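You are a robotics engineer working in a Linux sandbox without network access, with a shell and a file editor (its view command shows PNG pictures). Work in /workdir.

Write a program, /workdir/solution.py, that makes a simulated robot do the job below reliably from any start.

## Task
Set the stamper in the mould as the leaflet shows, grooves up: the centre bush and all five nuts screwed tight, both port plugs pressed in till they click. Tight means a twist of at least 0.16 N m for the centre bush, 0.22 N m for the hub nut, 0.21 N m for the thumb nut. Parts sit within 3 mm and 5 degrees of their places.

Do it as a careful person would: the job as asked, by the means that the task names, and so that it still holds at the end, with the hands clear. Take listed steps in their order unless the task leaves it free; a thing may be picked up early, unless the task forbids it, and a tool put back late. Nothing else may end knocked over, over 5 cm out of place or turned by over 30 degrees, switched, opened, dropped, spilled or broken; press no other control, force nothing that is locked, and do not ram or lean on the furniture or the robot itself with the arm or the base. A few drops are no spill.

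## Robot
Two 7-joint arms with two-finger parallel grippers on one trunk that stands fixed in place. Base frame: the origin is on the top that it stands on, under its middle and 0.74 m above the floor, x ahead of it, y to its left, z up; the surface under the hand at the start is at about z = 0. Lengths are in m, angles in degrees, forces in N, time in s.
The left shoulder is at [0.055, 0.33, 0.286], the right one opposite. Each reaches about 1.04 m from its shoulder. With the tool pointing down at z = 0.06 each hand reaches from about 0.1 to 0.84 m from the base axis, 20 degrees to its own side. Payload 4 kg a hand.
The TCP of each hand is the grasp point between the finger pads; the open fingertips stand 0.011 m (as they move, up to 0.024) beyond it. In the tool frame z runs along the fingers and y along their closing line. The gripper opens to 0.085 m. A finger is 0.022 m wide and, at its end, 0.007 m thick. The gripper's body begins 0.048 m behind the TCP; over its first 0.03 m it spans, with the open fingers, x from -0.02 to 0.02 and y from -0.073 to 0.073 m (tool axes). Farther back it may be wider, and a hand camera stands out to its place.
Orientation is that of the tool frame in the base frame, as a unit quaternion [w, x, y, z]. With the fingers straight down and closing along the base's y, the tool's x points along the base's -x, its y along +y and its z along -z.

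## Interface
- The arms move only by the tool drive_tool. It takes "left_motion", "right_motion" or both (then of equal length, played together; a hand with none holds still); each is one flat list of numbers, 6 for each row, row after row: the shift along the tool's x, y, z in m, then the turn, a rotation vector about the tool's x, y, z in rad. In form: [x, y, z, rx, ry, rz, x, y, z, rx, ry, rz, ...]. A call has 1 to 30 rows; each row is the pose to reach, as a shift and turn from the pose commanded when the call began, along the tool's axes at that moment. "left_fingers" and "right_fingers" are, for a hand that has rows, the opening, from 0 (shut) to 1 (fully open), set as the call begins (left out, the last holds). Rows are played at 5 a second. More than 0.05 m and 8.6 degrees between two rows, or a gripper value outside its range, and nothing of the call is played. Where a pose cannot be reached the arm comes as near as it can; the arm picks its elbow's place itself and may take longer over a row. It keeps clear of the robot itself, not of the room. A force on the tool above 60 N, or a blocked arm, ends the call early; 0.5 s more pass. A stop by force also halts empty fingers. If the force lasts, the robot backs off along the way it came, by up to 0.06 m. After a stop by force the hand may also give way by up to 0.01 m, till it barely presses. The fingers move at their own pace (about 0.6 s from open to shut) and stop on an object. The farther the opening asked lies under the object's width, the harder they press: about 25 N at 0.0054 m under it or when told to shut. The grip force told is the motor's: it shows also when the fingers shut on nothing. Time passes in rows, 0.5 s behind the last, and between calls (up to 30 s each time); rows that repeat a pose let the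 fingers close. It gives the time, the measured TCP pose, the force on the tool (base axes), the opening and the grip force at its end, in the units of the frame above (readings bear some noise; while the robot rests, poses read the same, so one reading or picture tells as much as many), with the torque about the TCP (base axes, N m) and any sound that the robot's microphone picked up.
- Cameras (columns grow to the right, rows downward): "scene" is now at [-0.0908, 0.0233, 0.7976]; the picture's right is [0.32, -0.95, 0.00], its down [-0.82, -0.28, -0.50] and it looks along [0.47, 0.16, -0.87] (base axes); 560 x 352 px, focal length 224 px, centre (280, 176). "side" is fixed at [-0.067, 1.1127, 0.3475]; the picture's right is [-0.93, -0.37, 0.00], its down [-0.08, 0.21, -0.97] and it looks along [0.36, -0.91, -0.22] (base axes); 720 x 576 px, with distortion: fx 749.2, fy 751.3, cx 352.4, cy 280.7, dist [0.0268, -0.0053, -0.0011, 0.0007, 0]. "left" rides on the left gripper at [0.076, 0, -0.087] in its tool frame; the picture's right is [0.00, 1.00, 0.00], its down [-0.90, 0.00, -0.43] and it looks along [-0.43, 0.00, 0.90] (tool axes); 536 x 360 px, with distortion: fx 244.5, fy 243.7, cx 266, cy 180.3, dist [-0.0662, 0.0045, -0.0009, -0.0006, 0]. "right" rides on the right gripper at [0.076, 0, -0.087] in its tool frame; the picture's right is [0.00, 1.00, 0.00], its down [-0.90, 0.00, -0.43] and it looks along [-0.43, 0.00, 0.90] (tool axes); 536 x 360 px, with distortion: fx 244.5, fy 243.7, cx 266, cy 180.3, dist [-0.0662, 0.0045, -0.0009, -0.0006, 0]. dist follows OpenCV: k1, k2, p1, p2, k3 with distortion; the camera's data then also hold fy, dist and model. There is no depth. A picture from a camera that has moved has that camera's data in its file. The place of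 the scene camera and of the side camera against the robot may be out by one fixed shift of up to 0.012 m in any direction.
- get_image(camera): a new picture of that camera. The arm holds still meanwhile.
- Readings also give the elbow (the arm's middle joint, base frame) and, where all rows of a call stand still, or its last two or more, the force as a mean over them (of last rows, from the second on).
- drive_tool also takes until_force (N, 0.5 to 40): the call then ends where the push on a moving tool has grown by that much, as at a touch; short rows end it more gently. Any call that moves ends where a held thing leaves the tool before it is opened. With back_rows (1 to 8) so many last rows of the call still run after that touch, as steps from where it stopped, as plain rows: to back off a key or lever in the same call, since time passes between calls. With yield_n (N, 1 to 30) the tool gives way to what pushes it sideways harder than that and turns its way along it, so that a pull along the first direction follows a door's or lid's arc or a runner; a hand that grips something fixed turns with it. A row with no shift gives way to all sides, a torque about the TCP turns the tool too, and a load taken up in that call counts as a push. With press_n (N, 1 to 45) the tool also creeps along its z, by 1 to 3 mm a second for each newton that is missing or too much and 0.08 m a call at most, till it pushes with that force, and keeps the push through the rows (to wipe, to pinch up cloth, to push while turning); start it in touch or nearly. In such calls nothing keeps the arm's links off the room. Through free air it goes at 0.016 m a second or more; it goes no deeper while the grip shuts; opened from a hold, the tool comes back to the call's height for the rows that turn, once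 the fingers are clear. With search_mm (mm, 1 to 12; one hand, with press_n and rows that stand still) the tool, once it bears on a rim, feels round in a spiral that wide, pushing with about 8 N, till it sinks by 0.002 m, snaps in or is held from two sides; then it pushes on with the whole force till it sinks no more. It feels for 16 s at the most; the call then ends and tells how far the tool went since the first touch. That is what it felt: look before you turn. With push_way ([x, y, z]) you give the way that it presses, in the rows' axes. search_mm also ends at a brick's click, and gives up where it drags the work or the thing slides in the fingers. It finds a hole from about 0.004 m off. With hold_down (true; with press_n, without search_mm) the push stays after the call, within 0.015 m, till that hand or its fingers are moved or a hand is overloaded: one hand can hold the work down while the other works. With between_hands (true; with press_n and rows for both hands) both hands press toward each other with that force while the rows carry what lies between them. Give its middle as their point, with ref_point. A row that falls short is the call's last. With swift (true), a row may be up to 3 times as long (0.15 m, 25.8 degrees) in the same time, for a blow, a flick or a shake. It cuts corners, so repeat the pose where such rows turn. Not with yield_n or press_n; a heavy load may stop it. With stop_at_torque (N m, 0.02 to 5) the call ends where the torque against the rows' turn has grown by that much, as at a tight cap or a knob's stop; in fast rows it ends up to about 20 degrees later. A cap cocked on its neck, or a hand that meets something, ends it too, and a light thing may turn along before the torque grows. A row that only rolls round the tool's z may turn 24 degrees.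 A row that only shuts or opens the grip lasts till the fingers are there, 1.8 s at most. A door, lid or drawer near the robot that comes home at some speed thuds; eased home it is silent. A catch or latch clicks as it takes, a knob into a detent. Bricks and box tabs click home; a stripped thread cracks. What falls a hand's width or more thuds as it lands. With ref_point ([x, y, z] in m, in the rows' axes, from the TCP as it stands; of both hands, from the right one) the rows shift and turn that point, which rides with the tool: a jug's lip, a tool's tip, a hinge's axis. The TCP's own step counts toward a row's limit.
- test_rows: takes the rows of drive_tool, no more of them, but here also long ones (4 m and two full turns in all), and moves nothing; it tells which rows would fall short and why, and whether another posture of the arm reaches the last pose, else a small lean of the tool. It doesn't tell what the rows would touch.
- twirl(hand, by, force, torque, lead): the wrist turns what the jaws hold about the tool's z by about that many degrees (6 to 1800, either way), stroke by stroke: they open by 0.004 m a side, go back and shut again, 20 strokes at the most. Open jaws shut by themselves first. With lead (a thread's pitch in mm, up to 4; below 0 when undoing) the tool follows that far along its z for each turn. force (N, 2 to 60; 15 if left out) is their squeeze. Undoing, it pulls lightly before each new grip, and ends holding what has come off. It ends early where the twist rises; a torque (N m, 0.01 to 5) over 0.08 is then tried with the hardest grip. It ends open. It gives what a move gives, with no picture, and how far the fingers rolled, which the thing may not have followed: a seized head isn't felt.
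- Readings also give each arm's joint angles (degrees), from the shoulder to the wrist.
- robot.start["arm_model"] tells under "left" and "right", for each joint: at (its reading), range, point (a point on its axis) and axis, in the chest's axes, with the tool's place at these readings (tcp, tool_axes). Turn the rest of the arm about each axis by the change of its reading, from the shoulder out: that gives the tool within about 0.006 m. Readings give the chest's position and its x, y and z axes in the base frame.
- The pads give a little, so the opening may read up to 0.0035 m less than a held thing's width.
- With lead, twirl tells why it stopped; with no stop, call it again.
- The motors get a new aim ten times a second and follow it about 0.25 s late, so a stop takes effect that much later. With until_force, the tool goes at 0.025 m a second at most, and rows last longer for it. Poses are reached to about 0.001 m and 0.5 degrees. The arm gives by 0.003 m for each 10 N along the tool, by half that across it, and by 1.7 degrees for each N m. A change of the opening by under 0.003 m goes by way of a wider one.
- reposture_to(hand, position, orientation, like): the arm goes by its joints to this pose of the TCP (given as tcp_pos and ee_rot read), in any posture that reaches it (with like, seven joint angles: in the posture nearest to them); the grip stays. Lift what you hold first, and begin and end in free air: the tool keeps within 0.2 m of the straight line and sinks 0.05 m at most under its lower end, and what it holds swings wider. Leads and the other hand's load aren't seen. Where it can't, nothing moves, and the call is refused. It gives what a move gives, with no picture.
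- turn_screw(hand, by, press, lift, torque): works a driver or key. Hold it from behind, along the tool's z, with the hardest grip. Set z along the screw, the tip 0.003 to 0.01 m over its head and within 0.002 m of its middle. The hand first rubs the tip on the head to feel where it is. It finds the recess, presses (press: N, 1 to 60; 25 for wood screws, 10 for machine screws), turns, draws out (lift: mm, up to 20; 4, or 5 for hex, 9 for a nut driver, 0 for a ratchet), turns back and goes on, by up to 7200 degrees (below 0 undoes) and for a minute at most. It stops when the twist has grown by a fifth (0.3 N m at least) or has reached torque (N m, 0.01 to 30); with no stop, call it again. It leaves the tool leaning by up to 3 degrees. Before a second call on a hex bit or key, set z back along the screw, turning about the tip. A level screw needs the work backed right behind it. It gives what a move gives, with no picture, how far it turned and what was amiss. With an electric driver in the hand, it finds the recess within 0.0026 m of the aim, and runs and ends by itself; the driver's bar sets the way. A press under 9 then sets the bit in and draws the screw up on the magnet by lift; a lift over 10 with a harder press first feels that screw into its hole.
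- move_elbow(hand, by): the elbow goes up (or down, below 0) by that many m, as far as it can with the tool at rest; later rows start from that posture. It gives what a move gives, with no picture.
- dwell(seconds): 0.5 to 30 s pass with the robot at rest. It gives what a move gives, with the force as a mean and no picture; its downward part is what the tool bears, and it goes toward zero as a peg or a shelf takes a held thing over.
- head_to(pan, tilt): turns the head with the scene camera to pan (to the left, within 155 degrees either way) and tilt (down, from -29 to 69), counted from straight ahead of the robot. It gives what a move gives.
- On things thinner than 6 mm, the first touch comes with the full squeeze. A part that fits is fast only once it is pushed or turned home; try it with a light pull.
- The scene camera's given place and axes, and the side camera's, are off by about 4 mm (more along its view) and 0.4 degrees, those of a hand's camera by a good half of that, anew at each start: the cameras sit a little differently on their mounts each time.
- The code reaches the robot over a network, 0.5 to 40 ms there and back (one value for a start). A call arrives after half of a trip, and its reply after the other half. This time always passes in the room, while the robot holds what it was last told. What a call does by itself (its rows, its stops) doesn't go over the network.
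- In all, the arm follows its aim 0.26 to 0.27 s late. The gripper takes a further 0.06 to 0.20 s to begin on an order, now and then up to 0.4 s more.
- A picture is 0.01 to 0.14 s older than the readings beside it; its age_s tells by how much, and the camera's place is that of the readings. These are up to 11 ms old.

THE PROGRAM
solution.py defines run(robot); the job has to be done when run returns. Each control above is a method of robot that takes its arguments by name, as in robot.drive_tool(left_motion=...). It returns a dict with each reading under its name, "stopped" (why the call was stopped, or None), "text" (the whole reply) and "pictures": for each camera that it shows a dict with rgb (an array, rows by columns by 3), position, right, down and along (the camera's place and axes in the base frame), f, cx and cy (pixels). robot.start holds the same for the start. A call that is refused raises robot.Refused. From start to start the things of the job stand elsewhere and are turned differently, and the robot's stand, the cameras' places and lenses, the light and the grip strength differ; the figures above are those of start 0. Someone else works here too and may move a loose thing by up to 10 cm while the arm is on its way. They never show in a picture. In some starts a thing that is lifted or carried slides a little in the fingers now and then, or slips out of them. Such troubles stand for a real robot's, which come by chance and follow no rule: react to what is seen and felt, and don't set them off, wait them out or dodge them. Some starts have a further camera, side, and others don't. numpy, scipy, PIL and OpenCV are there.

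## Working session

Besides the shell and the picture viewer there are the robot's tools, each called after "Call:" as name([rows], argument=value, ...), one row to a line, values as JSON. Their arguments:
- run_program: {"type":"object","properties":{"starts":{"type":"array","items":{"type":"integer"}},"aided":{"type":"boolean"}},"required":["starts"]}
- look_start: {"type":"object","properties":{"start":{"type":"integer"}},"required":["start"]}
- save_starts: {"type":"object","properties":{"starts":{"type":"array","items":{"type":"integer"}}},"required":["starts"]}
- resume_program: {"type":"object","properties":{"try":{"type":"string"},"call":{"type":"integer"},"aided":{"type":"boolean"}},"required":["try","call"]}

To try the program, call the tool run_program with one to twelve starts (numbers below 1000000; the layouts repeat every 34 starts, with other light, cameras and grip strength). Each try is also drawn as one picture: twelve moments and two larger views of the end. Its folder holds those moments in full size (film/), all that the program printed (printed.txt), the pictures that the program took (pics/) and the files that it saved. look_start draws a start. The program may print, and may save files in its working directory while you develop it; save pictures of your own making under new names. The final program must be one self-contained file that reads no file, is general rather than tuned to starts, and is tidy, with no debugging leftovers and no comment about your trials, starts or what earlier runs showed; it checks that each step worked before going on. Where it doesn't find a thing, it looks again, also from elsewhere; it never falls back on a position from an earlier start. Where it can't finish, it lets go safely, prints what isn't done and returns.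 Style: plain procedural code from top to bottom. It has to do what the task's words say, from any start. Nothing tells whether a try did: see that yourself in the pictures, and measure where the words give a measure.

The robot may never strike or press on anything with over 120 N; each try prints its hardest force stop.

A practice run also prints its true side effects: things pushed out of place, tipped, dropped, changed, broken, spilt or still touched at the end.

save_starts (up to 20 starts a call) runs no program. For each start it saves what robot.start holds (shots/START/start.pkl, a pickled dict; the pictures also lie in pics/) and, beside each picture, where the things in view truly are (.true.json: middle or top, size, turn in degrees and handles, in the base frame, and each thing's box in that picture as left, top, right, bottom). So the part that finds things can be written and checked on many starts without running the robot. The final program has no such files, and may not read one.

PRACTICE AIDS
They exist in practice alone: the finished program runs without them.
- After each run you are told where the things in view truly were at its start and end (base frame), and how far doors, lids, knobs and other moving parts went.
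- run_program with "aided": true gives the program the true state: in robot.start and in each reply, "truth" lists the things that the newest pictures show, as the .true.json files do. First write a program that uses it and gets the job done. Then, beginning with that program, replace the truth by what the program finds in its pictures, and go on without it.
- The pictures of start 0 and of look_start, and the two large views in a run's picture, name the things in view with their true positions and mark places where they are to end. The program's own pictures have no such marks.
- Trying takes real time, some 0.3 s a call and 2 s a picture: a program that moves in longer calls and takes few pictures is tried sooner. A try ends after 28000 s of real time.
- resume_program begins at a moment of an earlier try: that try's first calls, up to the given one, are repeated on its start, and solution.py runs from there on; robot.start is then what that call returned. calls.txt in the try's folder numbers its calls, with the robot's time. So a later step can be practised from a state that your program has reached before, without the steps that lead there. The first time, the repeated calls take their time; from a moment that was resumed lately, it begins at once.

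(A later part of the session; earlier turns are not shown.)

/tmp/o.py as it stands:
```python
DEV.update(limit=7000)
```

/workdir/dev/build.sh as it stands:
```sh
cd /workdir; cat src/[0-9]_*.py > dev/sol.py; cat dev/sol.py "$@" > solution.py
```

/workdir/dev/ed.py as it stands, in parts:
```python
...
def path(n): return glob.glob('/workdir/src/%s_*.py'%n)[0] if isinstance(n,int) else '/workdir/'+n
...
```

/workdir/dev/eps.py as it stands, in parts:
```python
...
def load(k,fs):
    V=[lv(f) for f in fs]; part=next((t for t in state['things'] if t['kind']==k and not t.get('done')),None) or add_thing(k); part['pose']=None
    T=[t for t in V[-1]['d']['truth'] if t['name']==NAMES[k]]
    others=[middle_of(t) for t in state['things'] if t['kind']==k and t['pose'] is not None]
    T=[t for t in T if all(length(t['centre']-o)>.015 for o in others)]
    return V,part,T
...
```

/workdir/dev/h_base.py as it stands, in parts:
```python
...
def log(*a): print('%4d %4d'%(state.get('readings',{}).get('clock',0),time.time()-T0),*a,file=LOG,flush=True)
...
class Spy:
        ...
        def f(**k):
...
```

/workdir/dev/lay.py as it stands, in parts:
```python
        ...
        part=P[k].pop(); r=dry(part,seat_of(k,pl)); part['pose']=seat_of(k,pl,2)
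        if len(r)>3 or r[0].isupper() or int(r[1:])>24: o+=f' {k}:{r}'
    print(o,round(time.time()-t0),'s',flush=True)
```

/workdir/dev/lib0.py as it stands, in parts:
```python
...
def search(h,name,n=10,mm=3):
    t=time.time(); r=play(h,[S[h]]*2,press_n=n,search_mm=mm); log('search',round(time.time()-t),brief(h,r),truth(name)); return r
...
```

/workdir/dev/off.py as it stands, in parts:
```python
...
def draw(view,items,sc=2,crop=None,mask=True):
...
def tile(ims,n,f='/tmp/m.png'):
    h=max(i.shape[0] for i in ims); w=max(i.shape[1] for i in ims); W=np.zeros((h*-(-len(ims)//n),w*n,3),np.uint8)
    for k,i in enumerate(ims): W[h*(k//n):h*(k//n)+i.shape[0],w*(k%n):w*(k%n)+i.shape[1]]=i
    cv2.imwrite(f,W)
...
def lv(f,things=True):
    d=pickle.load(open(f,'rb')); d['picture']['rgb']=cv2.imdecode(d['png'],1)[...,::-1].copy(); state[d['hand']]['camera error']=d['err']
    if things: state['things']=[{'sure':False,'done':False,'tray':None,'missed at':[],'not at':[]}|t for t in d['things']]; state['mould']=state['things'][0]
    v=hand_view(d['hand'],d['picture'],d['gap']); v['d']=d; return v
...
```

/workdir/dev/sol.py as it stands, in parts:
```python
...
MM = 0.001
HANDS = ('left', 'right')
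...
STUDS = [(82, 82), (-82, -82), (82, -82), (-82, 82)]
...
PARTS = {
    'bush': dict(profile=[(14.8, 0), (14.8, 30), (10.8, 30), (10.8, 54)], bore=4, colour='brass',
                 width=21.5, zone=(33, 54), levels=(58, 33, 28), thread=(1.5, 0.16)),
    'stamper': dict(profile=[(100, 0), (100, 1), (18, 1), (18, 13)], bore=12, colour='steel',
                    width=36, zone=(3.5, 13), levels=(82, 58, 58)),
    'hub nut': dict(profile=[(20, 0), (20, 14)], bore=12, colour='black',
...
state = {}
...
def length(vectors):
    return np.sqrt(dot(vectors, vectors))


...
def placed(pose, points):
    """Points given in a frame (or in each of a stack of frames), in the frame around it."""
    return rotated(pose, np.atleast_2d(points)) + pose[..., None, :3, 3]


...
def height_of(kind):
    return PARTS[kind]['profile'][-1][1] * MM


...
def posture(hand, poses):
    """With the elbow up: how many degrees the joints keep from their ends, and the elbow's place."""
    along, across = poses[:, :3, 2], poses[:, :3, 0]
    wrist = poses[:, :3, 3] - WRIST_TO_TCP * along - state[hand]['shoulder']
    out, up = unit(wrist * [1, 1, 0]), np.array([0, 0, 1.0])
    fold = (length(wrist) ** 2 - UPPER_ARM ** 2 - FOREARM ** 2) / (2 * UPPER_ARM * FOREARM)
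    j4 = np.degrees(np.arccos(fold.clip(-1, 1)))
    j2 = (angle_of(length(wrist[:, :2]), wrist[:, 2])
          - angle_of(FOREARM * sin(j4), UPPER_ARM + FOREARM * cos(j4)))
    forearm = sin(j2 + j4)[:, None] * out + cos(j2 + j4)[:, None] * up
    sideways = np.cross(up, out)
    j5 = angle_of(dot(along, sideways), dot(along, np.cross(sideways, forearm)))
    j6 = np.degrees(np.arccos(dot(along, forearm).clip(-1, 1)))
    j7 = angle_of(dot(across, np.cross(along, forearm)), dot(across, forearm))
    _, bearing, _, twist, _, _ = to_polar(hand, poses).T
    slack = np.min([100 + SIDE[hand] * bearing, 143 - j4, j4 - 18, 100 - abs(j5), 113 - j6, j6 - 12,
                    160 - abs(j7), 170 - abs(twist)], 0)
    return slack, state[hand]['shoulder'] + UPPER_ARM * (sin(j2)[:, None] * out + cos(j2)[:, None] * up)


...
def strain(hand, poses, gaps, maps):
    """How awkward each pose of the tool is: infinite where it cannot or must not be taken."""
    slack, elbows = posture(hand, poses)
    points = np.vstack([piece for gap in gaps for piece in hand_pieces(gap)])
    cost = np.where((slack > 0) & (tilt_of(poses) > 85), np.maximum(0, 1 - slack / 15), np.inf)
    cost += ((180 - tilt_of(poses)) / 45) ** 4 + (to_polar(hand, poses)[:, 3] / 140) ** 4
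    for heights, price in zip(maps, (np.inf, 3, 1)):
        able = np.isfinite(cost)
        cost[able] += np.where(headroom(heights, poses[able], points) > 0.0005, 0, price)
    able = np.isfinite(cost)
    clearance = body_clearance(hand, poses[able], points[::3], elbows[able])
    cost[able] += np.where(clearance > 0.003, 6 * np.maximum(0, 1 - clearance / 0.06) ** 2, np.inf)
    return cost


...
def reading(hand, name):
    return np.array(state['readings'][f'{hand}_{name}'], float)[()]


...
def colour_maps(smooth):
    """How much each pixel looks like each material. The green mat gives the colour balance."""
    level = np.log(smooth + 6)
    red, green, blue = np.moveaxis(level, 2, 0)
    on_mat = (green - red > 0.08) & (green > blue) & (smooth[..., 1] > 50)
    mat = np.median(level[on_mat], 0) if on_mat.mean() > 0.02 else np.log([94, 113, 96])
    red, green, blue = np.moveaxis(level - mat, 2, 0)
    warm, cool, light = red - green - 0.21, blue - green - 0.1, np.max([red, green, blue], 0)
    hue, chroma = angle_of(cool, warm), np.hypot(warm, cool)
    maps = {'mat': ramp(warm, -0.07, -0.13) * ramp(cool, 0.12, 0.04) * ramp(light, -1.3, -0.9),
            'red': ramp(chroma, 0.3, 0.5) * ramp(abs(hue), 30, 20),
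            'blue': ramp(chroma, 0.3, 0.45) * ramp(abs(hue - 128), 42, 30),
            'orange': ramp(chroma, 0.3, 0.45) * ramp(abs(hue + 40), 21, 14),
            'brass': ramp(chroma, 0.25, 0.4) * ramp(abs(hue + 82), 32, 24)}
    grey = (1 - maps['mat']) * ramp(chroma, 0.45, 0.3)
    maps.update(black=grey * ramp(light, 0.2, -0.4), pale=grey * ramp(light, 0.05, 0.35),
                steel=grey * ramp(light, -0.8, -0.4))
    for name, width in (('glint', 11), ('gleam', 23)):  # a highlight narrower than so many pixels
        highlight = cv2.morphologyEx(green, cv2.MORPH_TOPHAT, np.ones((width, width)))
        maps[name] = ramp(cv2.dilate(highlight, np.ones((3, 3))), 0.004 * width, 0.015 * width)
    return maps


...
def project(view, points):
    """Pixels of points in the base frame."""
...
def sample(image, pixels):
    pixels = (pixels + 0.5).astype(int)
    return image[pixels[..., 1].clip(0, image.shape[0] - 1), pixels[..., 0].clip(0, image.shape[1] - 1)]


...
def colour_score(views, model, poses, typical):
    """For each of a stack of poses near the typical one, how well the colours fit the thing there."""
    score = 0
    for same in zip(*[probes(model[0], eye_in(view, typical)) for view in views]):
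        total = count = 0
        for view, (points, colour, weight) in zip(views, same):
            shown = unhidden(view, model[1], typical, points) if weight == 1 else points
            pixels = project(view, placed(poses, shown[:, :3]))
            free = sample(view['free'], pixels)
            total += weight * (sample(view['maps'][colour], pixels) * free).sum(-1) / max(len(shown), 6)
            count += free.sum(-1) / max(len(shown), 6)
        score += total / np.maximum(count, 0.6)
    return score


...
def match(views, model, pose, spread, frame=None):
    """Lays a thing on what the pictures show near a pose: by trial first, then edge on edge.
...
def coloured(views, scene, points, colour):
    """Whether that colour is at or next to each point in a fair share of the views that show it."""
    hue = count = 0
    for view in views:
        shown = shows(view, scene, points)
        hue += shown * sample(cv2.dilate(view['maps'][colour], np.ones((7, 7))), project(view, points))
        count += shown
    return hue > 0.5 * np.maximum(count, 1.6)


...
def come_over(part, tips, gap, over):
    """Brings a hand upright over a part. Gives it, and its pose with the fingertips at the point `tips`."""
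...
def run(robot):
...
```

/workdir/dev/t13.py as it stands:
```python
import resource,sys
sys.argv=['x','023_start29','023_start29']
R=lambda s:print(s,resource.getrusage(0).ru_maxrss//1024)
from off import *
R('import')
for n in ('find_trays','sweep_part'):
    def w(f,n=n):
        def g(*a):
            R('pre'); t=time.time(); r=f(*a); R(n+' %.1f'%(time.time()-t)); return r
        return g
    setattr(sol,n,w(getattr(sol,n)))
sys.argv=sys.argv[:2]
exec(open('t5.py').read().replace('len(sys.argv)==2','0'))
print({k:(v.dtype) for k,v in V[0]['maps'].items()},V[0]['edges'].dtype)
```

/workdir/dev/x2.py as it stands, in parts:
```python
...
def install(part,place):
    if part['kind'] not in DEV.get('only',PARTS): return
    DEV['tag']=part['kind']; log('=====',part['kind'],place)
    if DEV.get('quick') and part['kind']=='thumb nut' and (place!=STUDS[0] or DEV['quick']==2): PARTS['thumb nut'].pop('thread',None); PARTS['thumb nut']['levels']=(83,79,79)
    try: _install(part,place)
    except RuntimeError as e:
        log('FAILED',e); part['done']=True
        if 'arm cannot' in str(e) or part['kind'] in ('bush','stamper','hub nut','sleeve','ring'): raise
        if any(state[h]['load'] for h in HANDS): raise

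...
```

```bash
cd /workdir; python3 - <<'E'
import sys; sys.path.insert(0,'dev'); from ed import *
sub(3,'"""How much each pixel looks like each material. The','"""How much each pixel looks like each material, in per cent. The',
"""0.015 * width)
    return maps""","""0.015 * width)
    return {name: (100 * values + 0.5).astype(np.uint8) for name, values in maps.items()}""",
"total += weight * (sample(view['maps'][colour], pixels) * free).sum(-1) / max(len(shown), 6)",
"total += weight / 100 * (sample(view['maps'][colour], pixels) * free).sum(-1) / max(len(shown), 6)",
"hue += shown * sample(cv2.dilate(view['maps'][colour], np.ones((7, 7))), project(view, points))",
"hue += shown / 100 * sample(cv2.dilate(view['maps'][colour], np.ones((7, 7))), project(view, points))")
sub(2,"143 - j4, j4 - 18,","144.7 - j4, j4 - 10,")
sub('dev/lay.py',"""        if len(r)>3 or""","""        sp=PARTS[k]; H=part['pose']
        for tips,gap in [(placed(H,[0,0,(sp['zone'][0]+3.5)*MM])[0],sp['width']*MM)]*('thread' in sp)+[(placed(H,[-sp['bore']*MM,0,height_of(k)])[0],0)]*('thread' in sp or k=='pin' or 'plug' in k):
            try: h,p=come_over(part,tips,gap,.035); sl=posture(h,p[None])[0][0]; o+=f' {k}{pl}{h[0]}{sl:.1f}'*int(sl<5)
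            except RuntimeError: o+=f' {k}{pl}:NOOVER'
        if len(r)>3 or""")
E
sh dev/build.sh; cd dev; python3 t13.py | grep -E "^(pre|sweep)" | tail -1; export OMP_NUM_THREADS=1; python3 lay.py 22 8 32 2 & python3 lay.py 0 5 14 19 ; wait; python3 - <<'E'
import pickle,numpy as np
A=np.array([[np.array(pickle.load(open(f'/workdir/shots/{s}/start.pkl','rb'))['arm_model'][h]['point'][0])+pickle.load(open(f'/workdir/shots/{s}/start.pkl','rb'))['chest position'] for h in ('left','right')] for s in range(34)]); print(A.min(0),A.max(0))
E
grep -h "go_to_best<carry_over\|lower<put" ../runs/023_start22/rd.txt | grep "p .27[0-9]..., -35\|p .27[0-9].., -35" | cut -c1-200
```

```text
sweep_part 3.7 327
0 [0.36 0.23] 1.11 thumb nut(-82, 82)l1.2 thumb nut(-82, 82)l1.5 3 s
22 [ 0.36 -0.27] 1.02 thumb nut(-82, -82)r1.3 thumb nut(-82, -82)r1.5 4 s
5 [0.36 0.08] 1.10 4 s
8 [ 0.31 -0.07] 1.10 4 s
14 [ 0.36 -0.12] 1.11 red plug:r32 4 s
32 [0.31 0.03] 1.11 4 s
2 [ 0.36 -0.17] 1.07 thumb nut(-82, -82)r3.3 thumb nut(-82, -82)r3.5 4 s
19 [ 0.36 -0.02] 1.07 4 s
[[ 0.0598  0.3298  0.1573]
 [ 0.0598 -0.3302  0.1573]] [[ 0.0602  0.3302  0.1578]
 [ 0.0602 -0.3298  0.1578]]
216 495.2 drive_ r lower<put p [279.7, -351.0, 123.6] F [-0.6, -0.2, -1.0] M [0.02, 0.0, -0.01] gap 18.3 J [-2, 13, -3, 135, 8, 40, 22] 
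217 496.9 drive_ r lower<put p [279.3, -351.6, 119.8] F [-1.1, -0.6, 0.2] M [0.02, 0.03, 0.0] gap 18.3 J [-2, 14, -3, 135, 8, 39, 22] stopped in row 6 (right hand): TOUCH
319 826.2 drive_ r lower<put p [279.3, -352.8, 106.6] F [-1.2, 0.1, 0.0] M [-0.03, 0.02, 0.02] gap 26.0 J [-2, 16, 8, 136, -6, 36, -6] stopped in row 7 (right hand): TOUCH
```

```bash
cd /workdir; python3 - <<'E'
import sys; sys.path.insert(0,'dev'); from ed import *
sub(2,"np.maximum(0, 1 - slack / 15), np.inf)","np.interp(slack, [0, 3, 15], [8, 1, 0]), np.inf)")
sub('dev/x2.py',"""    if DEV.get('quick') and part['kind']=='thumb nut' and (place!=STUDS[0] or DEV['quick']==2): PARTS""","""    PARTS['thumb nut'].update(thread=(1.25,.21),levels=(83,79,71))
    if DEV.get('quick') and part['kind']=='thumb nut' and not (place==STUDS[1] and state['mould']['pose'][1,3]<-.25): PARTS""",
"exp=run\n","""_come_over=come_over
def come_over(part,tips,gap,over):
    global HANDS
    if DEV.get('force') and part['kind']=='thumb nut' and length(tips[:2]-[.278,-.352])<.02: HANDS=DEV.setdefault('forced',(HANDS[RNG.integers(2)],))
    try: r=_come_over(part,tips,gap,over); log('  over',r[0],reading(r[0],'joint angles')); return r
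    finally: HANDS=('left','right')
exp=run
""")
E
sh dev/build.sh; cd dev;  export OMP_NUM_THREADS=1; python3 lay.py 22 2 & python3 lay.py 0 ; wait; cd ..; echo "DEV.update(limit=6000,quick=2,force=1,drag=.1,drop={k:.8 if 'plug' in k or k in RODS else .35 for k in PARTS})" > /tmp/o.py; sh dev/build.sh dev/h_base.py dev/x2.py /tmp/o.py
```

```text
0 [0.36 0.23] 1.11 3 s
22 [ 0.36 -0.27] 1.02 thumb nut(-82, -82)r1.5 4 s
2 [ 0.36 -0.17] 1.07 thumb nut(-82, -82)r3.3 thumb nut(-82, -82)r3.5 4 s
```

Call:
run_program(starts=[56,59,65,37,38,42,66,48,35], aided=true)

```text
start 56: the program ran to its end; ended at 2295 s after 1266 calls; force stops 0; side effects: none; picture: runs/024_start56/film.png
truly, at the start (base frame, m): guide pillar middle [0.17, 0.143, 0.053], turned 112.0 degrees; guide pillar middle [0.192, 0.087, 0.053], turned 112.0 degrees; nickel stamper middle [0.445, -0.006, 0.051], turned 97.0 degrees; centre pin middle [0.215, 0.031, 0.042], turned 112.0 degrees; clamp ring middle [0.443, -0.596, 0.031], turned -91.0 degrees; spacer sleeve middle [0.142, 0.078, 0.042], turned 112.0 degrees; spacer sleeve middle [0.161, 0.031, 0.042], turned 112.0 degrees; spacer sleeve middle [0.179, -0.015, 0.042], turned 112.0 degrees; spacer sleeve middle [0.198, -0.062, 0.042], turned 112.0 degrees; centre bush middle [0.242, -0.033, 0.053], turned 112.0 degrees; hub nut middle [0.29, -0.549, 0.033], turned 90.0 degrees; thumb nut middle [0.238, -0.499, 0.034], turned 90.0 degrees; thumb nut middle [0.238, -0.549, 0.034], turned 90.0 degrees; thumb nut middle [0.239, -0.599, 0.034], turned 90.0 degrees; thumb nut middle [0.239, -0.649, 0.034], turned 90.0 degrees; red port plug middle [0.494, -0.443, 0.017], turned 75.0 degrees
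truly, at the end (base frame, m): guide pillar middle [0.444, -0.134, 0.055], turned 19.0 degrees; guide pillar middle [0.444, -0.405, 0.055], turned 25.0 degrees; nickel stamper middle [0.359, -0.269, 0.065], turned 67.0 degrees; centre pin middle [0.572, -0.218, 0.004], turned -9.0 degrees; clamp ring middle [0.359, -0.269, 0.065], turned 0.0 degrees; spacer sleeve middle [0.278, -0.188, 0.044], turned -85.0 degrees; spacer sleeve middle [0.441, -0.352, 0.044], turned 32.0 degrees; spacer sleeve middle [0.277, -0.352, 0.044], turned 121.0 degrees; spacer sleeve middle [0.442, -0.188, 0.044], turned 71.0 degrees; centre bush middle [0.359, -0.27, 0.055], turned 63.0 degrees; hub nut middle [0.359, -0.27, 0.078], turned -117.0 degrees; thumb nut middle [0.441, -0.188, 0.087], turned 123.0 degrees; thumb nut middle [0.277, -0.352, 0.079], turned 94.0 degrees; thumb nut middle [0.441, -0.352, 0.087], turned 141.0 degrees; thumb nut middle [0.277, -0.188, 0.087], turned 180.0 degrees; red port plug middle [0.314, -0.135, 0.031], turned 90.0 degrees
The stamper is set.

start 59: the program ran to its end; ended at 445 s after 264 calls; force stops 0; side effects: none; picture: runs/024_start59/film.png
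truly, at the start (base frame, m): guide pillar middle [0.188, 0.169, 0.053], turned 106.0 degrees; guide pillar middle [0.205, 0.112, 0.053], turned 106.0 degrees; nickel stamper middle [0.443, 0.061, 0.051], turned 80.0 degrees; centre pin middle [0.222, 0.054, 0.042], turned 106.0 degrees; clamp ring middle [0.46, -0.619, 0.031], turned -81.0 degrees; spacer sleeve middle [0.154, 0.107, 0.042], turned 106.0 degrees; spacer sleeve middle [0.168, 0.059, 0.042], turned 106.0 degrees; spacer sleeve middle [0.182, 0.011, 0.042], turned 106.0 degrees; spacer sleeve middle [0.197, -0.037, 0.042], turned 106.0 degrees; centre bush middle [0.244, -0.013, 0.053], turned 106.0 degrees; hub nut middle [0.252, -0.686, 0.033], turned 113.0 degrees; thumb nut middle [0.156, -0.5, 0.034], turned 111.0 degrees; thumb nut middle [0.174, -0.547, 0.034], turned 111.0 degrees; thumb nut middle [0.192, -0.594, 0.034], turned 111.0 degrees; thumb nut middle [0.21, -0.64, 0.034], turned 111.0 degrees; red port plug middle [0.318, -0.559, 0.011], turned 117.0 degrees
truly, at the end (base frame, m): guide pillar middle [0.188, 0.169, 0.053], turned 106.0 degrees; guide pillar middle [0.205, 0.112, 0.053], turned 106.0 degrees; nickel stamper middle [0.443, 0.061, 0.051], turned 80.0 degrees; centre pin middle [0.222, 0.054, 0.042], turned 106.0 degrees; clamp ring middle [0.46, -0.619, 0.031], turned -81.0 degrees; spacer sleeve middle [0.154, 0.107, 0.042], turned 106.0 degrees; spacer sleeve middle [0.168, 0.059, 0.042], turned 106.0 degrees; spacer sleeve middle [0.182, 0.011, 0.042], turned 106.0 degrees; spacer sleeve middle [0.197, -0.037, 0.042], turned 106.0 degrees; centre bush middle [0.304, -0.09, 0.027], turned 42.0 degrees; hub nut middle [0.252, -0.686, 0.033], turned 113.0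 degrees; thumb nut middle [0.156, -0.5, 0.034], turned 111.0 degrees; thumb nut middle [0.174, -0.547, 0.034], turned 111.0 degrees; thumb nut middle [0.192, -0.594, 0.034], turned 111.0 degrees; thumb nut middle [0.21, -0.64, 0.034], turned 111.0 degrees; red port plug middle [0.318, -0.559, 0.011], turned 117.0 degrees
Stopped: the bush is nowhere within sight and reach.
Not done: bush, stamper, hub nut, pin, sleeve, sleeve, sleeve, sleeve, ring, thumb nut, thumb nut, thumb nut, thumb nut, pillar, pillar, red plug, blue plug.

start 65: the program ran to its end; ended at 2237 s after 1355 calls; force stops 0; side effects: none; picture: runs/024_start65/film.png
truly, at the start (base frame, m): guide pillar middle [0.247, 0.087, 0.053], turned 69.0 degrees; guide pillar middle [0.226, 0.03, 0.053], turned 69.0 degrees; nickel stamper middle [0.422, -0.023, 0.051], turned 89.0 degrees; centre pin middle [0.205, -0.026, 0.042], turned 69.0 degrees; clamp ring middle [0.471, -0.619, 0.031], turned -94.0 degrees; spacer sleeve middle [0.183, 0.057, 0.042], turned 69.0 degrees; spacer sleeve middle [0.165, 0.011, 0.042], turned 69.0 degrees; spacer sleeve middle [0.147, -0.036, 0.042], turned 69.0 degrees; spacer sleeve middle [0.13, -0.083, 0.042], turned 69.0 degrees; centre bush middle [0.187, -0.112, 0.053], turned -22.0 degrees; hub nut middle [0.289, -0.54, 0.033], turned 86.0 degrees; thumb nut middle [0.241, -0.486, 0.034], turned 86.0 degrees; thumb nut middle [0.237, -0.536, 0.034], turned 86.0 degrees; thumb nut middle [0.234, -0.586, 0.034], turned 86.0 degrees; thumb nut middle [0.23, -0.636, 0.034], turned 86.0 degrees; red port plug middle [0.146, -0.598, 0.017], turned -180.0 degrees
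truly, at the end (base frame, m): guide pillar middle [0.422, -0.153, 0.057], turned 83.0 degrees; guide pillar middle [0.444, -0.405, 0.055], turned -19.0 degrees; nickel stamper middle [0.359, -0.27, 0.065], turned 86.0 degrees; centre pin middle [0.359, -0.27, 0.066], turned 9.0 degrees; clamp ring middle [0.359, -0.27, 0.065], turned 0.0 degrees; spacer sleeve middle [0.277, -0.189, 0.044], turned 59.0 degrees; spacer sleeve middle [0.442, -0.352, 0.044], turned -116.0 degrees; spacer sleeve middle [0.277, -0.352, 0.044], turned 153.0 degrees; spacer sleeve middle [0.441, -0.187, 0.044], turned 169.0 degrees; hub nut middle [0.359, -0.27, 0.078], turned 99.0 degrees; thumb nut middle [0.441, -0.188, 0.087], turned 132.0 degrees; thumb nut middle [0.277, -0.352, 0.087], turned -53.0 degrees; thumb nut middle [0.441, -0.352, 0.087], turned 138.0 degrees; thumb nut middle [0.277, -0.188, 0.087], turned 177.0 degrees; red port plug middle [0.314, -0.135, 0.031], turned -60.0 degrees; blue port plug middle [0.314, -0.405, 0.031], turned -17.0 degrees
The stamper is set.

start 37: the program ran to its end; ended at 2480 s after 1381 calls; force stops 0; side effects: none; picture: runs/024_start37/film.png
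truly, at the start (base frame, m): guide pillar middle [0.302, 0.169, 0.053], turned 90.0 degrees; guide pillar middle [0.302, 0.109, 0.053], turned 90.0 degrees; nickel stamper middle [0.45, 0.049, 0.051], turned 91.0 degrees; centre pin middle [0.302, 0.049, 0.042], turned 90.0 degrees; clamp ring middle [0.424, -0.608, 0.031], turned -81.0 degrees; spacer sleeve middle [0.252, 0.119, 0.042], turned 90.0 degrees; spacer sleeve middle [0.252, 0.069, 0.042], turned 90.0 degrees; spacer sleeve middle [0.252, 0.019, 0.042], turned 90.0 degrees; spacer sleeve middle [0.251, -0.031, 0.042], turned 90.0 degrees; centre bush middle [0.303, -0.021, 0.053], turned 90.0 degrees; hub nut middle [0.212, -0.561, 0.033], turned 104.0 degrees; thumb nut middle [0.149, -0.525, 0.034], turned 104.0 degrees; thumb nut middle [0.161, -0.574, 0.034], turned 104.0 degrees; thumb nut middle [0.174, -0.622, 0.034], turned 104.0 degrees; thumb nut middle [0.186, -0.671, 0.034], turned 104.0 degrees; red port plug middle [0.121, -0.715, 0.011], turned -88.0 degrees
truly, at the end (base frame, m): guide pillar middle [0.444, -0.136, 0.055], turned 104.0 degrees; guide pillar middle [0.444, -0.405, 0.055], turned -126.0 degrees; nickel stamper middle [0.359, -0.27, 0.065], turned 70.0 degrees; centre pin middle [0.359, -0.27, 0.066], turned 31.0 degrees; clamp ring middle [0.359, -0.27, 0.065], turned 0.0 degrees; spacer sleeve middle [0.277, -0.188, 0.044], turned 29.0 degrees; spacer sleeve middle [0.441, -0.352, 0.044], turned -77.0 degrees; spacer sleeve middle [0.277, -0.352, 0.044], turned 16.0 degrees; spacer sleeve middle [0.441, -0.188, 0.044], turned 31.0 degrees; centre bush middle [0.359, -0.27, 0.055], turned 79.0 degrees; hub nut middle [0.359, -0.27, 0.078], turned 106.0 degrees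; thumb nut middle [0.441, -0.188, 0.086], turned 144.0 degrees; thumb nut middle [0.277, -0.352, 0.079], turned -34.0 degrees; thumb nut middle [0.441, -0.352, 0.087], turned 158.0 degrees; thumb nut middle [0.277, -0.188, 0.087], turned -157.0 degrees; red port plug middle [0.314, -0.135, 0.031], turned -35.0 degrees
The stamper is set.

start 38: the program ran to its end; ended at 2524 s after 1293 calls; force stops 0; side effects: none; picture: runs/024_start38/film.png
truly, at the start (base frame, m): guide pillar middle [0.185, 0.176, 0.053], turned 104.0 degrees; guide pillar middle [0.199, 0.118, 0.053], turned 104.0 degrees; nickel stamper middle [0.421, 0.042, 0.051], turned 76.0 degrees; centre pin middle [0.214, 0.06, 0.042], turned 104.0 degrees; clamp ring middle [0.441, -0.616, 0.031], turned -90.0 degrees; spacer sleeve middle [0.148, 0.115, 0.042], turned 104.0 degrees; spacer sleeve middle [0.161, 0.067, 0.042], turned 104.0 degrees; spacer sleeve middle [0.173, 0.018, 0.042], turned 104.0 degrees; spacer sleeve middle [0.185, -0.03, 0.042], turned 104.0 degrees; centre bush middle [0.233, 0.01, 0.053], turned 85.0 degrees; hub nut middle [0.272, -0.605, 0.033], turned 120.0 degrees; thumb nut middle [0.207, -0.496, 0.034], turned 95.0 degrees; thumb nut middle [0.212, -0.546, 0.034], turned 95.0 degrees; thumb nut middle [0.216, -0.596, 0.034], turned 95.0 degrees; thumb nut middle [0.22, -0.646, 0.034], turned 95.0 degrees; red port plug middle [0.195, -0.307, 0.017], turned 13.0 degrees
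truly, at the end (base frame, m): guide pillar middle [0.444, -0.134, 0.055], turned -101.0 degrees; guide pillar middle [0.445, -0.405, 0.055], turned 25.0 degrees; nickel stamper middle [0.36, -0.27, 0.065], turned 46.0 degrees; centre pin middle [0.359, -0.269, 0.066], turned -46.0 degrees; clamp ring middle [0.36, -0.27, 0.065], turned 0.0 degrees; spacer sleeve middle [0.278, -0.188, 0.044], turned 36.0 degrees; spacer sleeve middle [0.441, -0.352, 0.044], turned 15.0 degrees; spacer sleeve middle [0.278, -0.351, 0.044], turned 95.0 degrees; spacer sleeve middle [0.441, -0.188, 0.044], turned 32.0 degrees; centre bush middle [0.359, -0.27, 0.055], turned 79.0 degrees; hub nut middle [0.359, -0.27, 0.078], turned 147.0 degrees; thumb nut middle [0.441, -0.188, 0.087], turned 152.0 degrees; thumb nut middle [0.277, -0.352, 0.079], turned -57.0 degrees; thumb nut middle [0.441, -0.352, 0.087], turned 147.0 degrees; thumb nut middle [0.277, -0.188, 0.087], turned -174.0 degrees; red port plug middle [0.314, -0.135, 0.031], turned -165.0 degrees
The stamper is set.

start 42: the program ran to its end; ended at 2067 s after 1138 calls; force stops 1, the hardest at 64 N; side effects: none; picture: runs/024_start42/film.png
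truly, at the start (base frame, m): guide pillar middle [0.251, 0.406, 0.053], turned 89.0 degrees; guide pillar middle [0.249, 0.346, 0.053], turned 89.0 degrees; nickel stamper middle [0.404, 0.205, 0.051], turned 88.0 degrees; centre pin middle [0.248, 0.286, 0.042], turned 89.0 degrees; clamp ring middle [0.435, -0.418, 0.031], turned -83.0 degrees; spacer sleeve middle [0.2, 0.357, 0.042], turned 89.0 degrees; spacer sleeve middle [0.199, 0.307, 0.042], turned 89.0 degrees; spacer sleeve middle [0.197, 0.257, 0.042], turned 89.0 degrees; spacer sleeve middle [0.196, 0.207, 0.042], turned 89.0 degrees; centre bush middle [0.256, 0.237, 0.053], turned 164.0 degrees; hub nut middle [0.239, -0.357, 0.033], turned 91.0 degrees; thumb nut middle [0.186, -0.308, 0.034], turned 91.0 degrees; thumb nut middle [0.187, -0.358, 0.034], turned 91.0 degrees; thumb nut middle [0.187, -0.408, 0.034], turned 91.0 degrees; thumb nut middle [0.188, -0.458, 0.034], turned 91.0 degrees; red port plug middle [0.235, -0.567, 0.017], turned 173.0 degrees
truly, at the end (base frame, m): guide pillar middle [0.394, 0.066, 0.055], turned -94.0 degrees; guide pillar middle [0.395, -0.205, 0.055], turned -109.0 degrees; nickel stamper middle [0.309, -0.07, 0.065], turned 46.0 degrees; centre pin middle [0.309, -0.07, 0.066], turned -134.0 degrees; clamp ring middle [0.309, -0.07, 0.065], turned 0.0 degrees; spacer sleeve middle [0.227, 0.013, 0.044], turned 65.0 degrees; spacer sleeve middle [0.391, -0.152, 0.044], turned 95.0 degrees; spacer sleeve middle [0.227, -0.151, 0.044], turned 105.0 degrees; spacer sleeve middle [0.391, 0.013, 0.044], turned 62.0 degrees; centre bush middle [0.309, -0.07, 0.055], turned 123.0 degrees; hub nut middle [0.309, -0.07, 0.078], turned 82.0 degrees; thumb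 nut middle [0.391, 0.012, 0.087], turned 122.0 degrees; thumb nut middle [0.227, -0.152, 0.087], turned 112.0 degrees; thumb nut middle [0.391, -0.152, 0.087], turned 48.0 degrees; thumb nut middle [0.227, 0.012, 0.087], turned 179.0 degrees; red port plug middle [0.264, 0.065, 0.031], turned -153.0 degrees
The stamper is set.

start 66: the program ran to its end; ended at 1295 s after 731 calls; force stops 0; side effects: none; picture: runs/024_start66/film.png
truly, at the start (base frame, m): guide pillar middle [0.228, 0.49, 0.053], turned 84.0 degrees; guide pillar middle [0.222, 0.431, 0.053], turned 84.0 degrees; nickel stamper middle [0.395, 0.343, 0.051], turned 91.0 degrees; centre pin middle [0.215, 0.371, 0.042], turned 84.0 degrees; clamp ring middle [0.376, -0.311, 0.031], turned -87.0 degrees; spacer sleeve middle [0.173, 0.446, 0.042], turned 84.0 degrees; spacer sleeve middle [0.168, 0.396, 0.042], turned 84.0 degrees; spacer sleeve middle [0.162, 0.347, 0.042], turned 84.0 degrees; spacer sleeve middle [0.157, 0.297, 0.042], turned 84.0 degrees; centre bush middle [0.209, 0.301, 0.053], turned 84.0 degrees; hub nut middle [0.211, -0.222, 0.033], turned 93.0 degrees; thumb nut middle [0.159, -0.183, 0.034], turned 88.0 degrees; thumb nut middle [0.158, -0.233, 0.034], turned 88.0 degrees; thumb nut middle [0.156, -0.283, 0.034], turned 88.0 degrees; thumb nut middle [0.155, -0.333, 0.034], turned 88.0 degrees; red port plug middle [0.172, -0.447, 0.017], turned 175.0 degrees
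truly, at the end (base frame, m): guide pillar middle [0.228, 0.49, 0.053], turned 84.0 degrees; guide pillar middle [0.222, 0.431, 0.053], turned 84.0 degrees; nickel stamper middle [0.309, 0.029, 0.065], turned 43.0 degrees; centre pin middle [0.309, 0.03, 0.066], turned -135.0 degrees; clamp ring middle [0.376, -0.311, 0.031], turned -87.0 degrees; spacer sleeve middle [0.173, 0.446, 0.042], turned 84.0 degrees; spacer sleeve middle [0.168, 0.396, 0.042], turned 84.0 degrees; spacer sleeve middle [0.229, -0.033, 0.036], turned 125.0 degrees; spacer sleeve middle [0.392, 0.112, 0.044], turned 134.0 degrees; centre bush middle [0.309, 0.03, 0.055], turned 51.0 degrees; hub nut middle [0.309, 0.03, 0.078], turned 77.0 degrees; thumb nut middle [0.159, -0.183, 0.034], turned 88.0 degrees; thumb nut middle [0.158, -0.233, 0.034], turned 88.0 degrees; thumb nut middle [0.156, -0.283, 0.034], turned 88.0 degrees; thumb nut middle [0.155, -0.333, 0.034], turned 88.0 degrees; red port plug middle [0.172, -0.447, 0.017], turned 175.0 degrees
Stopped: the sleeve is nowhere within sight and reach.
Not done: sleeve, sleeve, sleeve, ring, thumb nut, thumb nut, thumb nut, thumb nut, pillar, pillar, red plug, blue plug.

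start 48: the program ran to its end; ended at 2108 s after 1265 calls; force stops 0; side effects: none; picture: runs/024_start48/film.png
truly, at the start (base frame, m): guide pillar middle [0.166, 0.217, 0.053], turned 95.0 degrees; guide pillar middle [0.171, 0.157, 0.053], turned 95.0 degrees; nickel stamper middle [0.404, 0.212, 0.051], turned 115.0 degrees; centre pin middle [0.176, 0.097, 0.042], turned 95.0 degrees; clamp ring middle [0.439, -0.449, 0.031], turned -86.0 degrees; spacer sleeve middle [0.12, 0.163, 0.042], turned 95.0 degrees; spacer sleeve middle [0.124, 0.113, 0.042], turned 95.0 degrees; spacer sleeve middle [0.129, 0.063, 0.042], turned 95.0 degrees; spacer sleeve middle [0.133, 0.013, 0.042], turned 95.0 degrees; centre bush middle [0.184, 0.055, 0.053], turned -62.0 degrees; hub nut middle [0.274, -0.399, 0.033], turned 90.0 degrees; thumb nut middle [0.222, -0.349, 0.034], turned 90.0 degrees; thumb nut middle [0.222, -0.399, 0.034], turned 90.0 degrees; thumb nut middle [0.222, -0.449, 0.034], turned 90.0 degrees; thumb nut middle [0.222, -0.499, 0.034], turned 90.0 degrees; red port plug middle [0.393, -0.294, 0.017], turned -16.0 degrees
truly, at the end (base frame, m): guide pillar middle [0.444, 0.016, 0.055], turned 65.0 degrees; guide pillar middle [0.444, -0.255, 0.055], turned 178.0 degrees; nickel stamper middle [0.359, -0.12, 0.065], turned 104.0 degrees; centre pin middle [0.366, -0.016, 0.032], turned 73.0 degrees; clamp ring middle [0.36, -0.119, 0.065], turned 0.0 degrees; spacer sleeve middle [0.441, -0.202, 0.044], turned -8.0 degrees; spacer sleeve middle [0.277, -0.202, 0.044], turned -74.0 degrees; spacer sleeve middle [0.441, -0.038, 0.044], turned 134.0 degrees; centre bush middle [0.359, -0.12, 0.055], turned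 -52.0 degrees; hub nut middle [0.359, -0.12, 0.078], turned 93.0 degrees; thumb nut middle [0.441, -0.038, 0.087], turned -138.0 degrees; thumb nut middle [0.277, -0.202, 0.087], turned 102.0 degrees; thumb nut middle [0.441, -0.202, 0.087], turned 123.0 degrees; thumb nut middle [0.277, -0.038, 0.087], turned -164.0 degrees; red port plug middle [0.314, 0.015, 0.031], turned 155.0 degrees; blue port plug middle [0.314, -0.255, 0.031], turned 125.0 degrees
The stamper is set.

start 35: the program ran to its end; ended at 2312 s after 1384 calls; force stops 0; side effects: none; picture: runs/024_start35/film.png
truly, at the start (base frame, m): guide pillar middle [0.258, 0.482, 0.053], turned 81.0 degrees; guide pillar middle [0.249, 0.423, 0.053], turned 81.0 degrees; nickel stamper middle [0.421, 0.343, 0.051], turned 87.0 degrees; centre pin middle [0.239, 0.364, 0.042], turned 81.0 degrees; clamp ring middle [0.433, -0.243, 0.031], turned -90.0 degrees; spacer sleeve middle [0.201, 0.441, 0.042], turned 81.0 degrees; spacer sleeve middle [0.193, 0.392, 0.042], turned 81.0 degrees; spacer sleeve middle [0.185, 0.342, 0.042], turned 81.0 degrees; spacer sleeve middle [0.177, 0.293, 0.042], turned 81.0 degrees; centre bush middle [0.236, 0.283, 0.053], turned -11.0 degrees; hub nut middle [0.233, -0.234, 0.033], turned 85.0 degrees; thumb nut middle [0.186, -0.18, 0.034], turned 85.0 degrees; thumb nut middle [0.182, -0.229, 0.034], turned 85.0 degrees; thumb nut middle [0.177, -0.279, 0.034], turned 85.0 degrees; thumb nut middle [0.173, -0.329, 0.034], turned 85.0 degrees; red port plug middle [0.414, -0.421, 0.017], turned -57.0 degrees
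truly, at the end (base frame, m): guide pillar middle [0.444, 0.165, 0.055], turned 15.0 degrees; guide pillar middle [0.518, -0.075, 0.011], turned 9.0 degrees; nickel stamper middle [0.359, 0.03, 0.065], turned 36.0 degrees; centre pin middle [0.359, 0.03, 0.066], turned 6.0 degrees; clamp ring middle [0.359, 0.03, 0.065], turned -90.0 degrees; spacer sleeve middle [0.276, 0.112, 0.044], turned 19.0 degrees; spacer sleeve middle [0.441, -0.052, 0.044], turned -24.0 degrees; spacer sleeve middle [0.277, -0.052, 0.044], turned -7.0 degrees; spacer sleeve middle [0.441, 0.112, 0.044], turned 131.0 degrees; centre bush middle [0.359, 0.03, 0.055], turned 148.0 degrees; hub nut middle [0.359, 0.03, 0.078], turned 75.0 degrees; thumb nut middle [0.441, 0.112, 0.087], turned 128.0 degrees; thumb nut middle [0.277, -0.052, 0.087], turned 105.0 degrees; thumb nut middle [0.441, -0.052, 0.087], turned 107.0 degrees; thumb nut middle [0.277, 0.112, 0.087], turned 87.0 degrees; red port plug middle [0.314, 0.165, 0.031], turned -61.0 degrees
The stamper is set.
```

```bash
cd /workdir; cat > dev/F <<'E'
#!/usr/bin/env python3
# dev/F run: steps that failed, or took more than n attempts
import sys,subprocess,glob,os
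n=int((sys.argv+[99])[2]); drops=0
for r in sorted(glob.glob(f'/workdir/runs/{sys.argv[1]}*')):
    t=subprocess.run(['/workdir/dev/B',os.path.basename(r),'0','99999','999'],capture_output=True,text=True).stdout; drops+=t.count('DROP')+t.count('SLIP')
    for s in t.split('\n==')[1:]:
        if 'FAILED' in s or 'REFUSED' in s or s.count('\n')>n: print(r.split('start')[1],'\n'.join(l[:230] for l in s.split('\n')[:12]))
    if 'Traceback' in open(r+'/log.txt').read(): print(r,'TRACEBACK')
print(drops,'drops')
E
chmod +x dev/F; dev/F 024_; grep -h " over " runs/024_start{56,65,37,38}/log.txt | awk '$4!=""' | grep -E " (1[0-9]|14[0-9]|[0-9])\.[0-9]? +-?[0-9.]+ +[0-9.]+ +-?[0-9.]+ ?\]"
```

```text
35 pillar (85, -135) l-8>z10 p.88 m.66 held DROP noput
1562: scan [#959 0.88 519,-76,10 t91/90 e1] dragF dragF uncF
1593: no(#968 0.57) scan no(#989 0.55) scan scan scan no(#1125 0.53) no(#1139 0.58) FAILED the pillar is nowhere within sight and reach
48 pin (0, 0) r-0>z41 p1.09 held DROP noput
561: scan no(#302 0.45) scan [#364 0.81 364,-17,29 t82/90 e4] dragF uncF
665: no(#373 0.66) scan [#399 0.62 386,-23,28 t81/90 e21] dragF uncF
736: no(#408 0.61) scan scan no(#452 0.59) no(#452 0.59) scan no(#562 0.47) scan no(#605 0.31) no(#617 0.32) no(#617 0.32) no(#626 0.38) no(#640 0.36) no(#656 0.26) FAILED the pin is nowhere within sight and reach
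56 pin (0, 0) r-0>z41 p1.07 held DROP put pressF
511: no(#245 0.22) scan scan no(#299 0.78) no(#311 0.26) scan no(#434 0.36) scan no(#464 0.30) no(#464 0.30) no(#476 0.45) no(#491 0.44) no(#500 0.41) FAILED the pin is nowhere within sight and reach
56 blue plug (-45, -135)
1828: [#1023 1.00 179,-534,16 t0] r-8>z18 p1.00 m.69 held DROP put g.20
1868: no(#1053 0.41) scan [#1080 0.89 289,-446,11 t93] dragT
1949: [#1095 0.77 282,-448,11 t93] dragT
1993: [#1110 0.79 291,-447,11 t89] dragT
2036: [#1125 0.85 294,-446,10 t93] uncF
2048: no(#1134 0.46) scan scan scan scan no(#1249 0.37) no(#1264 0.71) FAILED the blue plug is nowhere within sight and reach

59 bush (0, 0) r0>z33 p.88 m.88 held DROP noput
149: scan scan OOR scan scan no(#247 0.46) no(#260 0.31) FAILED the bush is nowhere within sight and reach

65 thumb nut (-82, -82) r-8>z79 p.96 m.92 held DROP put g.18e116
1340: no(#786 0.23) scan [#812 0.63 283,-447,12 t101/90 e3] dragT
1414: [#827 0.91 299,-447,8 t179/180 e1] dragT
1453: [#842 0.88 318,-447,8 t180/180 e1] dragT
1493: [#857 0.91 328,-452,8 t180] R0>z16 p.88 m.84 held m.92 put
1538: [#883 0.89 301,-11,8 t179/180 e1] r-45>z14 p.86 m.77 held m.77 m.70 put
1580: [#912 0.81 380,89,13 t90/90 e1] r40>z79 p.78 m.81 held m.79 put g.90 FAILED no hand can get over the thumb nut
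65 pillar (85, 135) r-0>z10 p.86 m.50 held DROP put g.42e29
1675: no(#987 0.40) scan scan scan scan no(#1120 0.49) no(#1129 0.35) no(#1138 0.25) FAILED the pillar is nowhere within sight and reach
66 sleeve (-82, -82) r-8>z28 p.89 m.91 held DROP put g.23e20
833: [#478 0.82 228,-34,37 t80/90 e2] dragT
865: [#499 0.66 229,-34,36 t90/90 e1] dragF uncF
881: no(#508 0.37) scan [#535 0.38 220,-162,9 t83/90 e132] dragF uncF
930: no(#549 0.33) scan scan scan scan no(#709 0.39) no(#718 0.51) no(#728 0.44) FAILED the sleeve is nowhere within sight and reach

65 drops
1276 1379   over left [ 69.9  75.  -41.2   9.   39.9  98.2  -0.9]
1474 1573   over left [72.4 74.  -1.6  7.1  1.4 98.9  2.3]
1505 1488   over right [-13.2   4.2  -7.3 140.1   1.   35.7   5.2]
1740 1699   over right [ 14.9   5.1  22.8 140.6  -3.4  34.8  10.9]
1812 1766   over right [  0.8   5.1   7.7 140.3  -1.1  34.7   7.7]
1880 1827   over right [  9.6   5.1  17.  140.3  -2.7  34.9   9.7]
1904 1852   over right [ 17.4   3.8  24.9 140.8  -2.3  35.8   9.3]
```

```bash
cd /workdir/dev; cat > pv.py <<'E'
# usage: pv.py run:start:n0:n1:x,y,z ... : best crops around a point among views n0..n1
from off import *
o=dict(a.split('=') for a in sys.argv[1:] if '=' in a); ims=[]
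for a in sys.argv[1:]:
    if '=' in a: continue
    r,s,n0,n1,p=a.split(':'); p=np.array(p.split(','),float)*MM
    V=[lv(f) for f in sorted(glob.glob(f'/workdir/runs/{r}_start{s}/v*.pkl')) if int(n0)<=int(f[-8:-4])<=int(n1)]
    V=sorted([v for v in V if sample(v['free'],project(v,p[None]))[0]],key=lambda v:length(v['pose'][:3,3]-p))
    for v in (V*3)[:int(o.get('k',3))]: ims.append(draw(v,[],float(o.get('s',1.4)),(project(v,p[None])[0],int(o.get('r',75))),False))
tile(ims,int(o.get('n',6)))
E
python3 pv.py 024:35:940:960:519,-76,10 024:48:350:365:366,-16,32 024:56:230:500:572,-218,4 024:56:1110:1126:294,-446,10 024:59:80:200:304,-90,27 024:65:970:1010:422,-153,57 024:66:460:480:229,-33,36 024:66:485:500:229,-33,36
```

```text
(no output)
```

View /tmp/m.png

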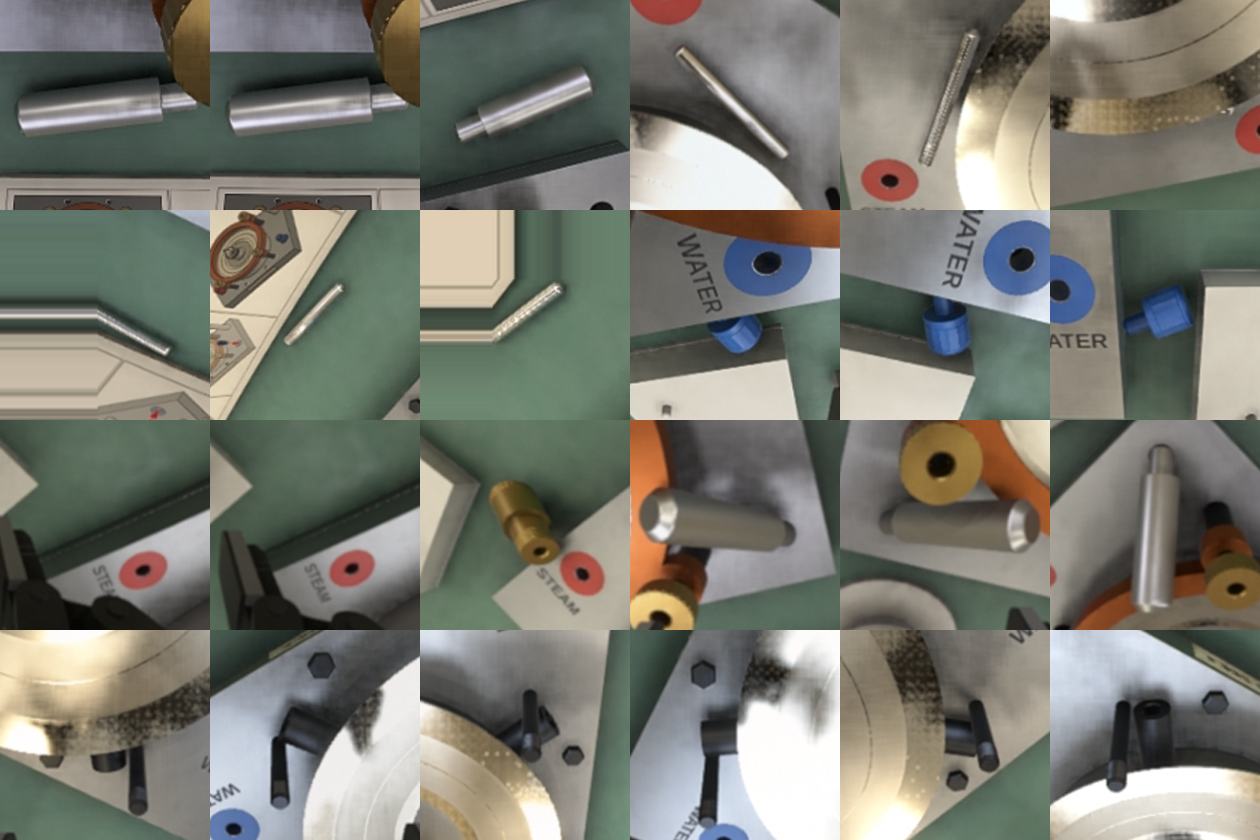

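```bash
cd /workdir/dev; grep -E "sweep_part|scan" ../runs/024_start59/log.txt | tail -11 | cut -c1-200; python3 - <<'E'
import glob,re,numpy as np
for r in sorted(glob.glob('/workdir/runs/02*')):
    R={}
    for l in open(r+'/rd.txt'):
        m=re.match(r'(\d+) (\S+) \S+ \w (\S*) p (\[.*?\])',l); R[int(m[1])]=(float(m[2]),m[3],np.array(eval(m[4])))
    for l in open(r+'/log.txt'):
        m=re.search(r'===== (.*) \(',l)
        if m: k=m[1]
        m=re.search(r'! #(\d+) .*left the tool',l)
        if m:
            n=int(m[1]); p=max(i for i in R if i<n and R[i][1].startswith('set_fingers<pick'))
            print(r[14:].replace('_start',':'),k,'dt %.1f'%(R[n][0]-R[p][0]),'xy %.0f z %.0f'%(np.hypot(*(R[n][2]-R[p][2])[:2]),(R[n][2]-R[p][2])[2]),end=' | ')
E
```

```text
 103  240  sweep_part -> blue plug #77 c=[ 260.9 -771.9   17.3] tilt 3 0.97/3/0 0.96/3/0 0.74/180/0 0.74/179/0 0.56/6/376
 159  280  scan -> 5 views
 159  282  sweep_part -> bush #106 c=[ 325.9 -117.    62.3] tilt 4/54 err=[ 21.9 -27.   35.3] 0.28/4/0 0.25/5/159 0.22/99/24 0.17/94/32
 186  305  scan -> 11 views
 186  312  sweep_part -> bush #128 c=[300.2 -88.1  17.7] tilt 90/54 err=[-3.8  1.9 -9.3] 0.51/90/0 0.51/88/12 0.50/81/4 0.47/90/56 0.44/90/55
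 357  450  scan -> 34 views
 357  469  sweep_part -> bush #230 c=[300.2 -88.1  17.7] tilt 90/54 err=[-3.8  1.9 -9.3] 0.51/90/0 0.51/88/12 0.50/81/4 0.47/90/56 0.45/87/8
 380  481  scan -> 35 views
 380  499  sweep_part -> bush #235 c=[300.2 -88.1  17.7] tilt 90/54 err=[-3.8  1.9 -9.3] 0.51/90/0 0.51/88/12 0.50/81/4 0.47/90/56 0.45/87/8
 415  524  sweep_part -> bush #247 c=[306.2 -87.   22.3] tilt 89/54 err=[ 2.2  3.  -4.7] 0.46/89/0 0.46/91/54 0.46/86/11 0.45/84/11 0.42/84/3
 435  544  sweep_part -> bush #260 c=[ 207.2 -624.4   57.5] tilt 10/54 err=[ -96.8 -534.4   30.5] 0.31/10/0 0.29/83/28 0.28/89/44 0.28/96/24 0.28/99/44
020:15 sleeve dt 4.9 xy 382 z 72 | 020:15 sleeve dt 2.1 xy 1 z 30 | 020:15 ring dt 3.2 xy 2 z 138 | 020:15 ring dt 4.2 xy 5 z 127 | 020:5 sleeve dt 4.0 xy 139 z 70 | 021:14 thumb nut dt 4.1 xy 205 z 70 | 021:15 stamper dt 3.9 xy 1 z 126 | 021:6 sleeve dt 3.9 xy 137 z 74 | 021:6 sleeve dt 85.2 xy 67 z 38 | 021:6 thumb nut dt 4.1 xy 269 z 58 | 021:6 pillar dt 3.9 xy 178 z 82 | 023:28 bush dt 4.3 xy 257 z 52 | 023:28 sleeve dt 4.2 xy 281 z 50 | 023:28 sleeve dt 3.9 xy 177 z 73 | 023:30 hub nut dt 2.0 xy 1 z 27 | 023:30 sleeve dt 4.1 xy 279 z 58 | 023:30 thumb nut dt 3.8 xy 196 z 56 | 023:34 thumb nut dt 2.1 xy 1 z 30 | 023:34 red plug dt 6.9 xy 1 z 64 | 023:41 hub nut dt 3.7 xy 196 z 55 | 023:41 pin dt 4.1 xy 274 z 96 | 024:35 pin dt 2.9 xy 1 z 43 | 024:42 pillar dt 4.5 xy 173 z 54 | 024:65 ring dt 14.2 xy 346 z 105 | 
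```

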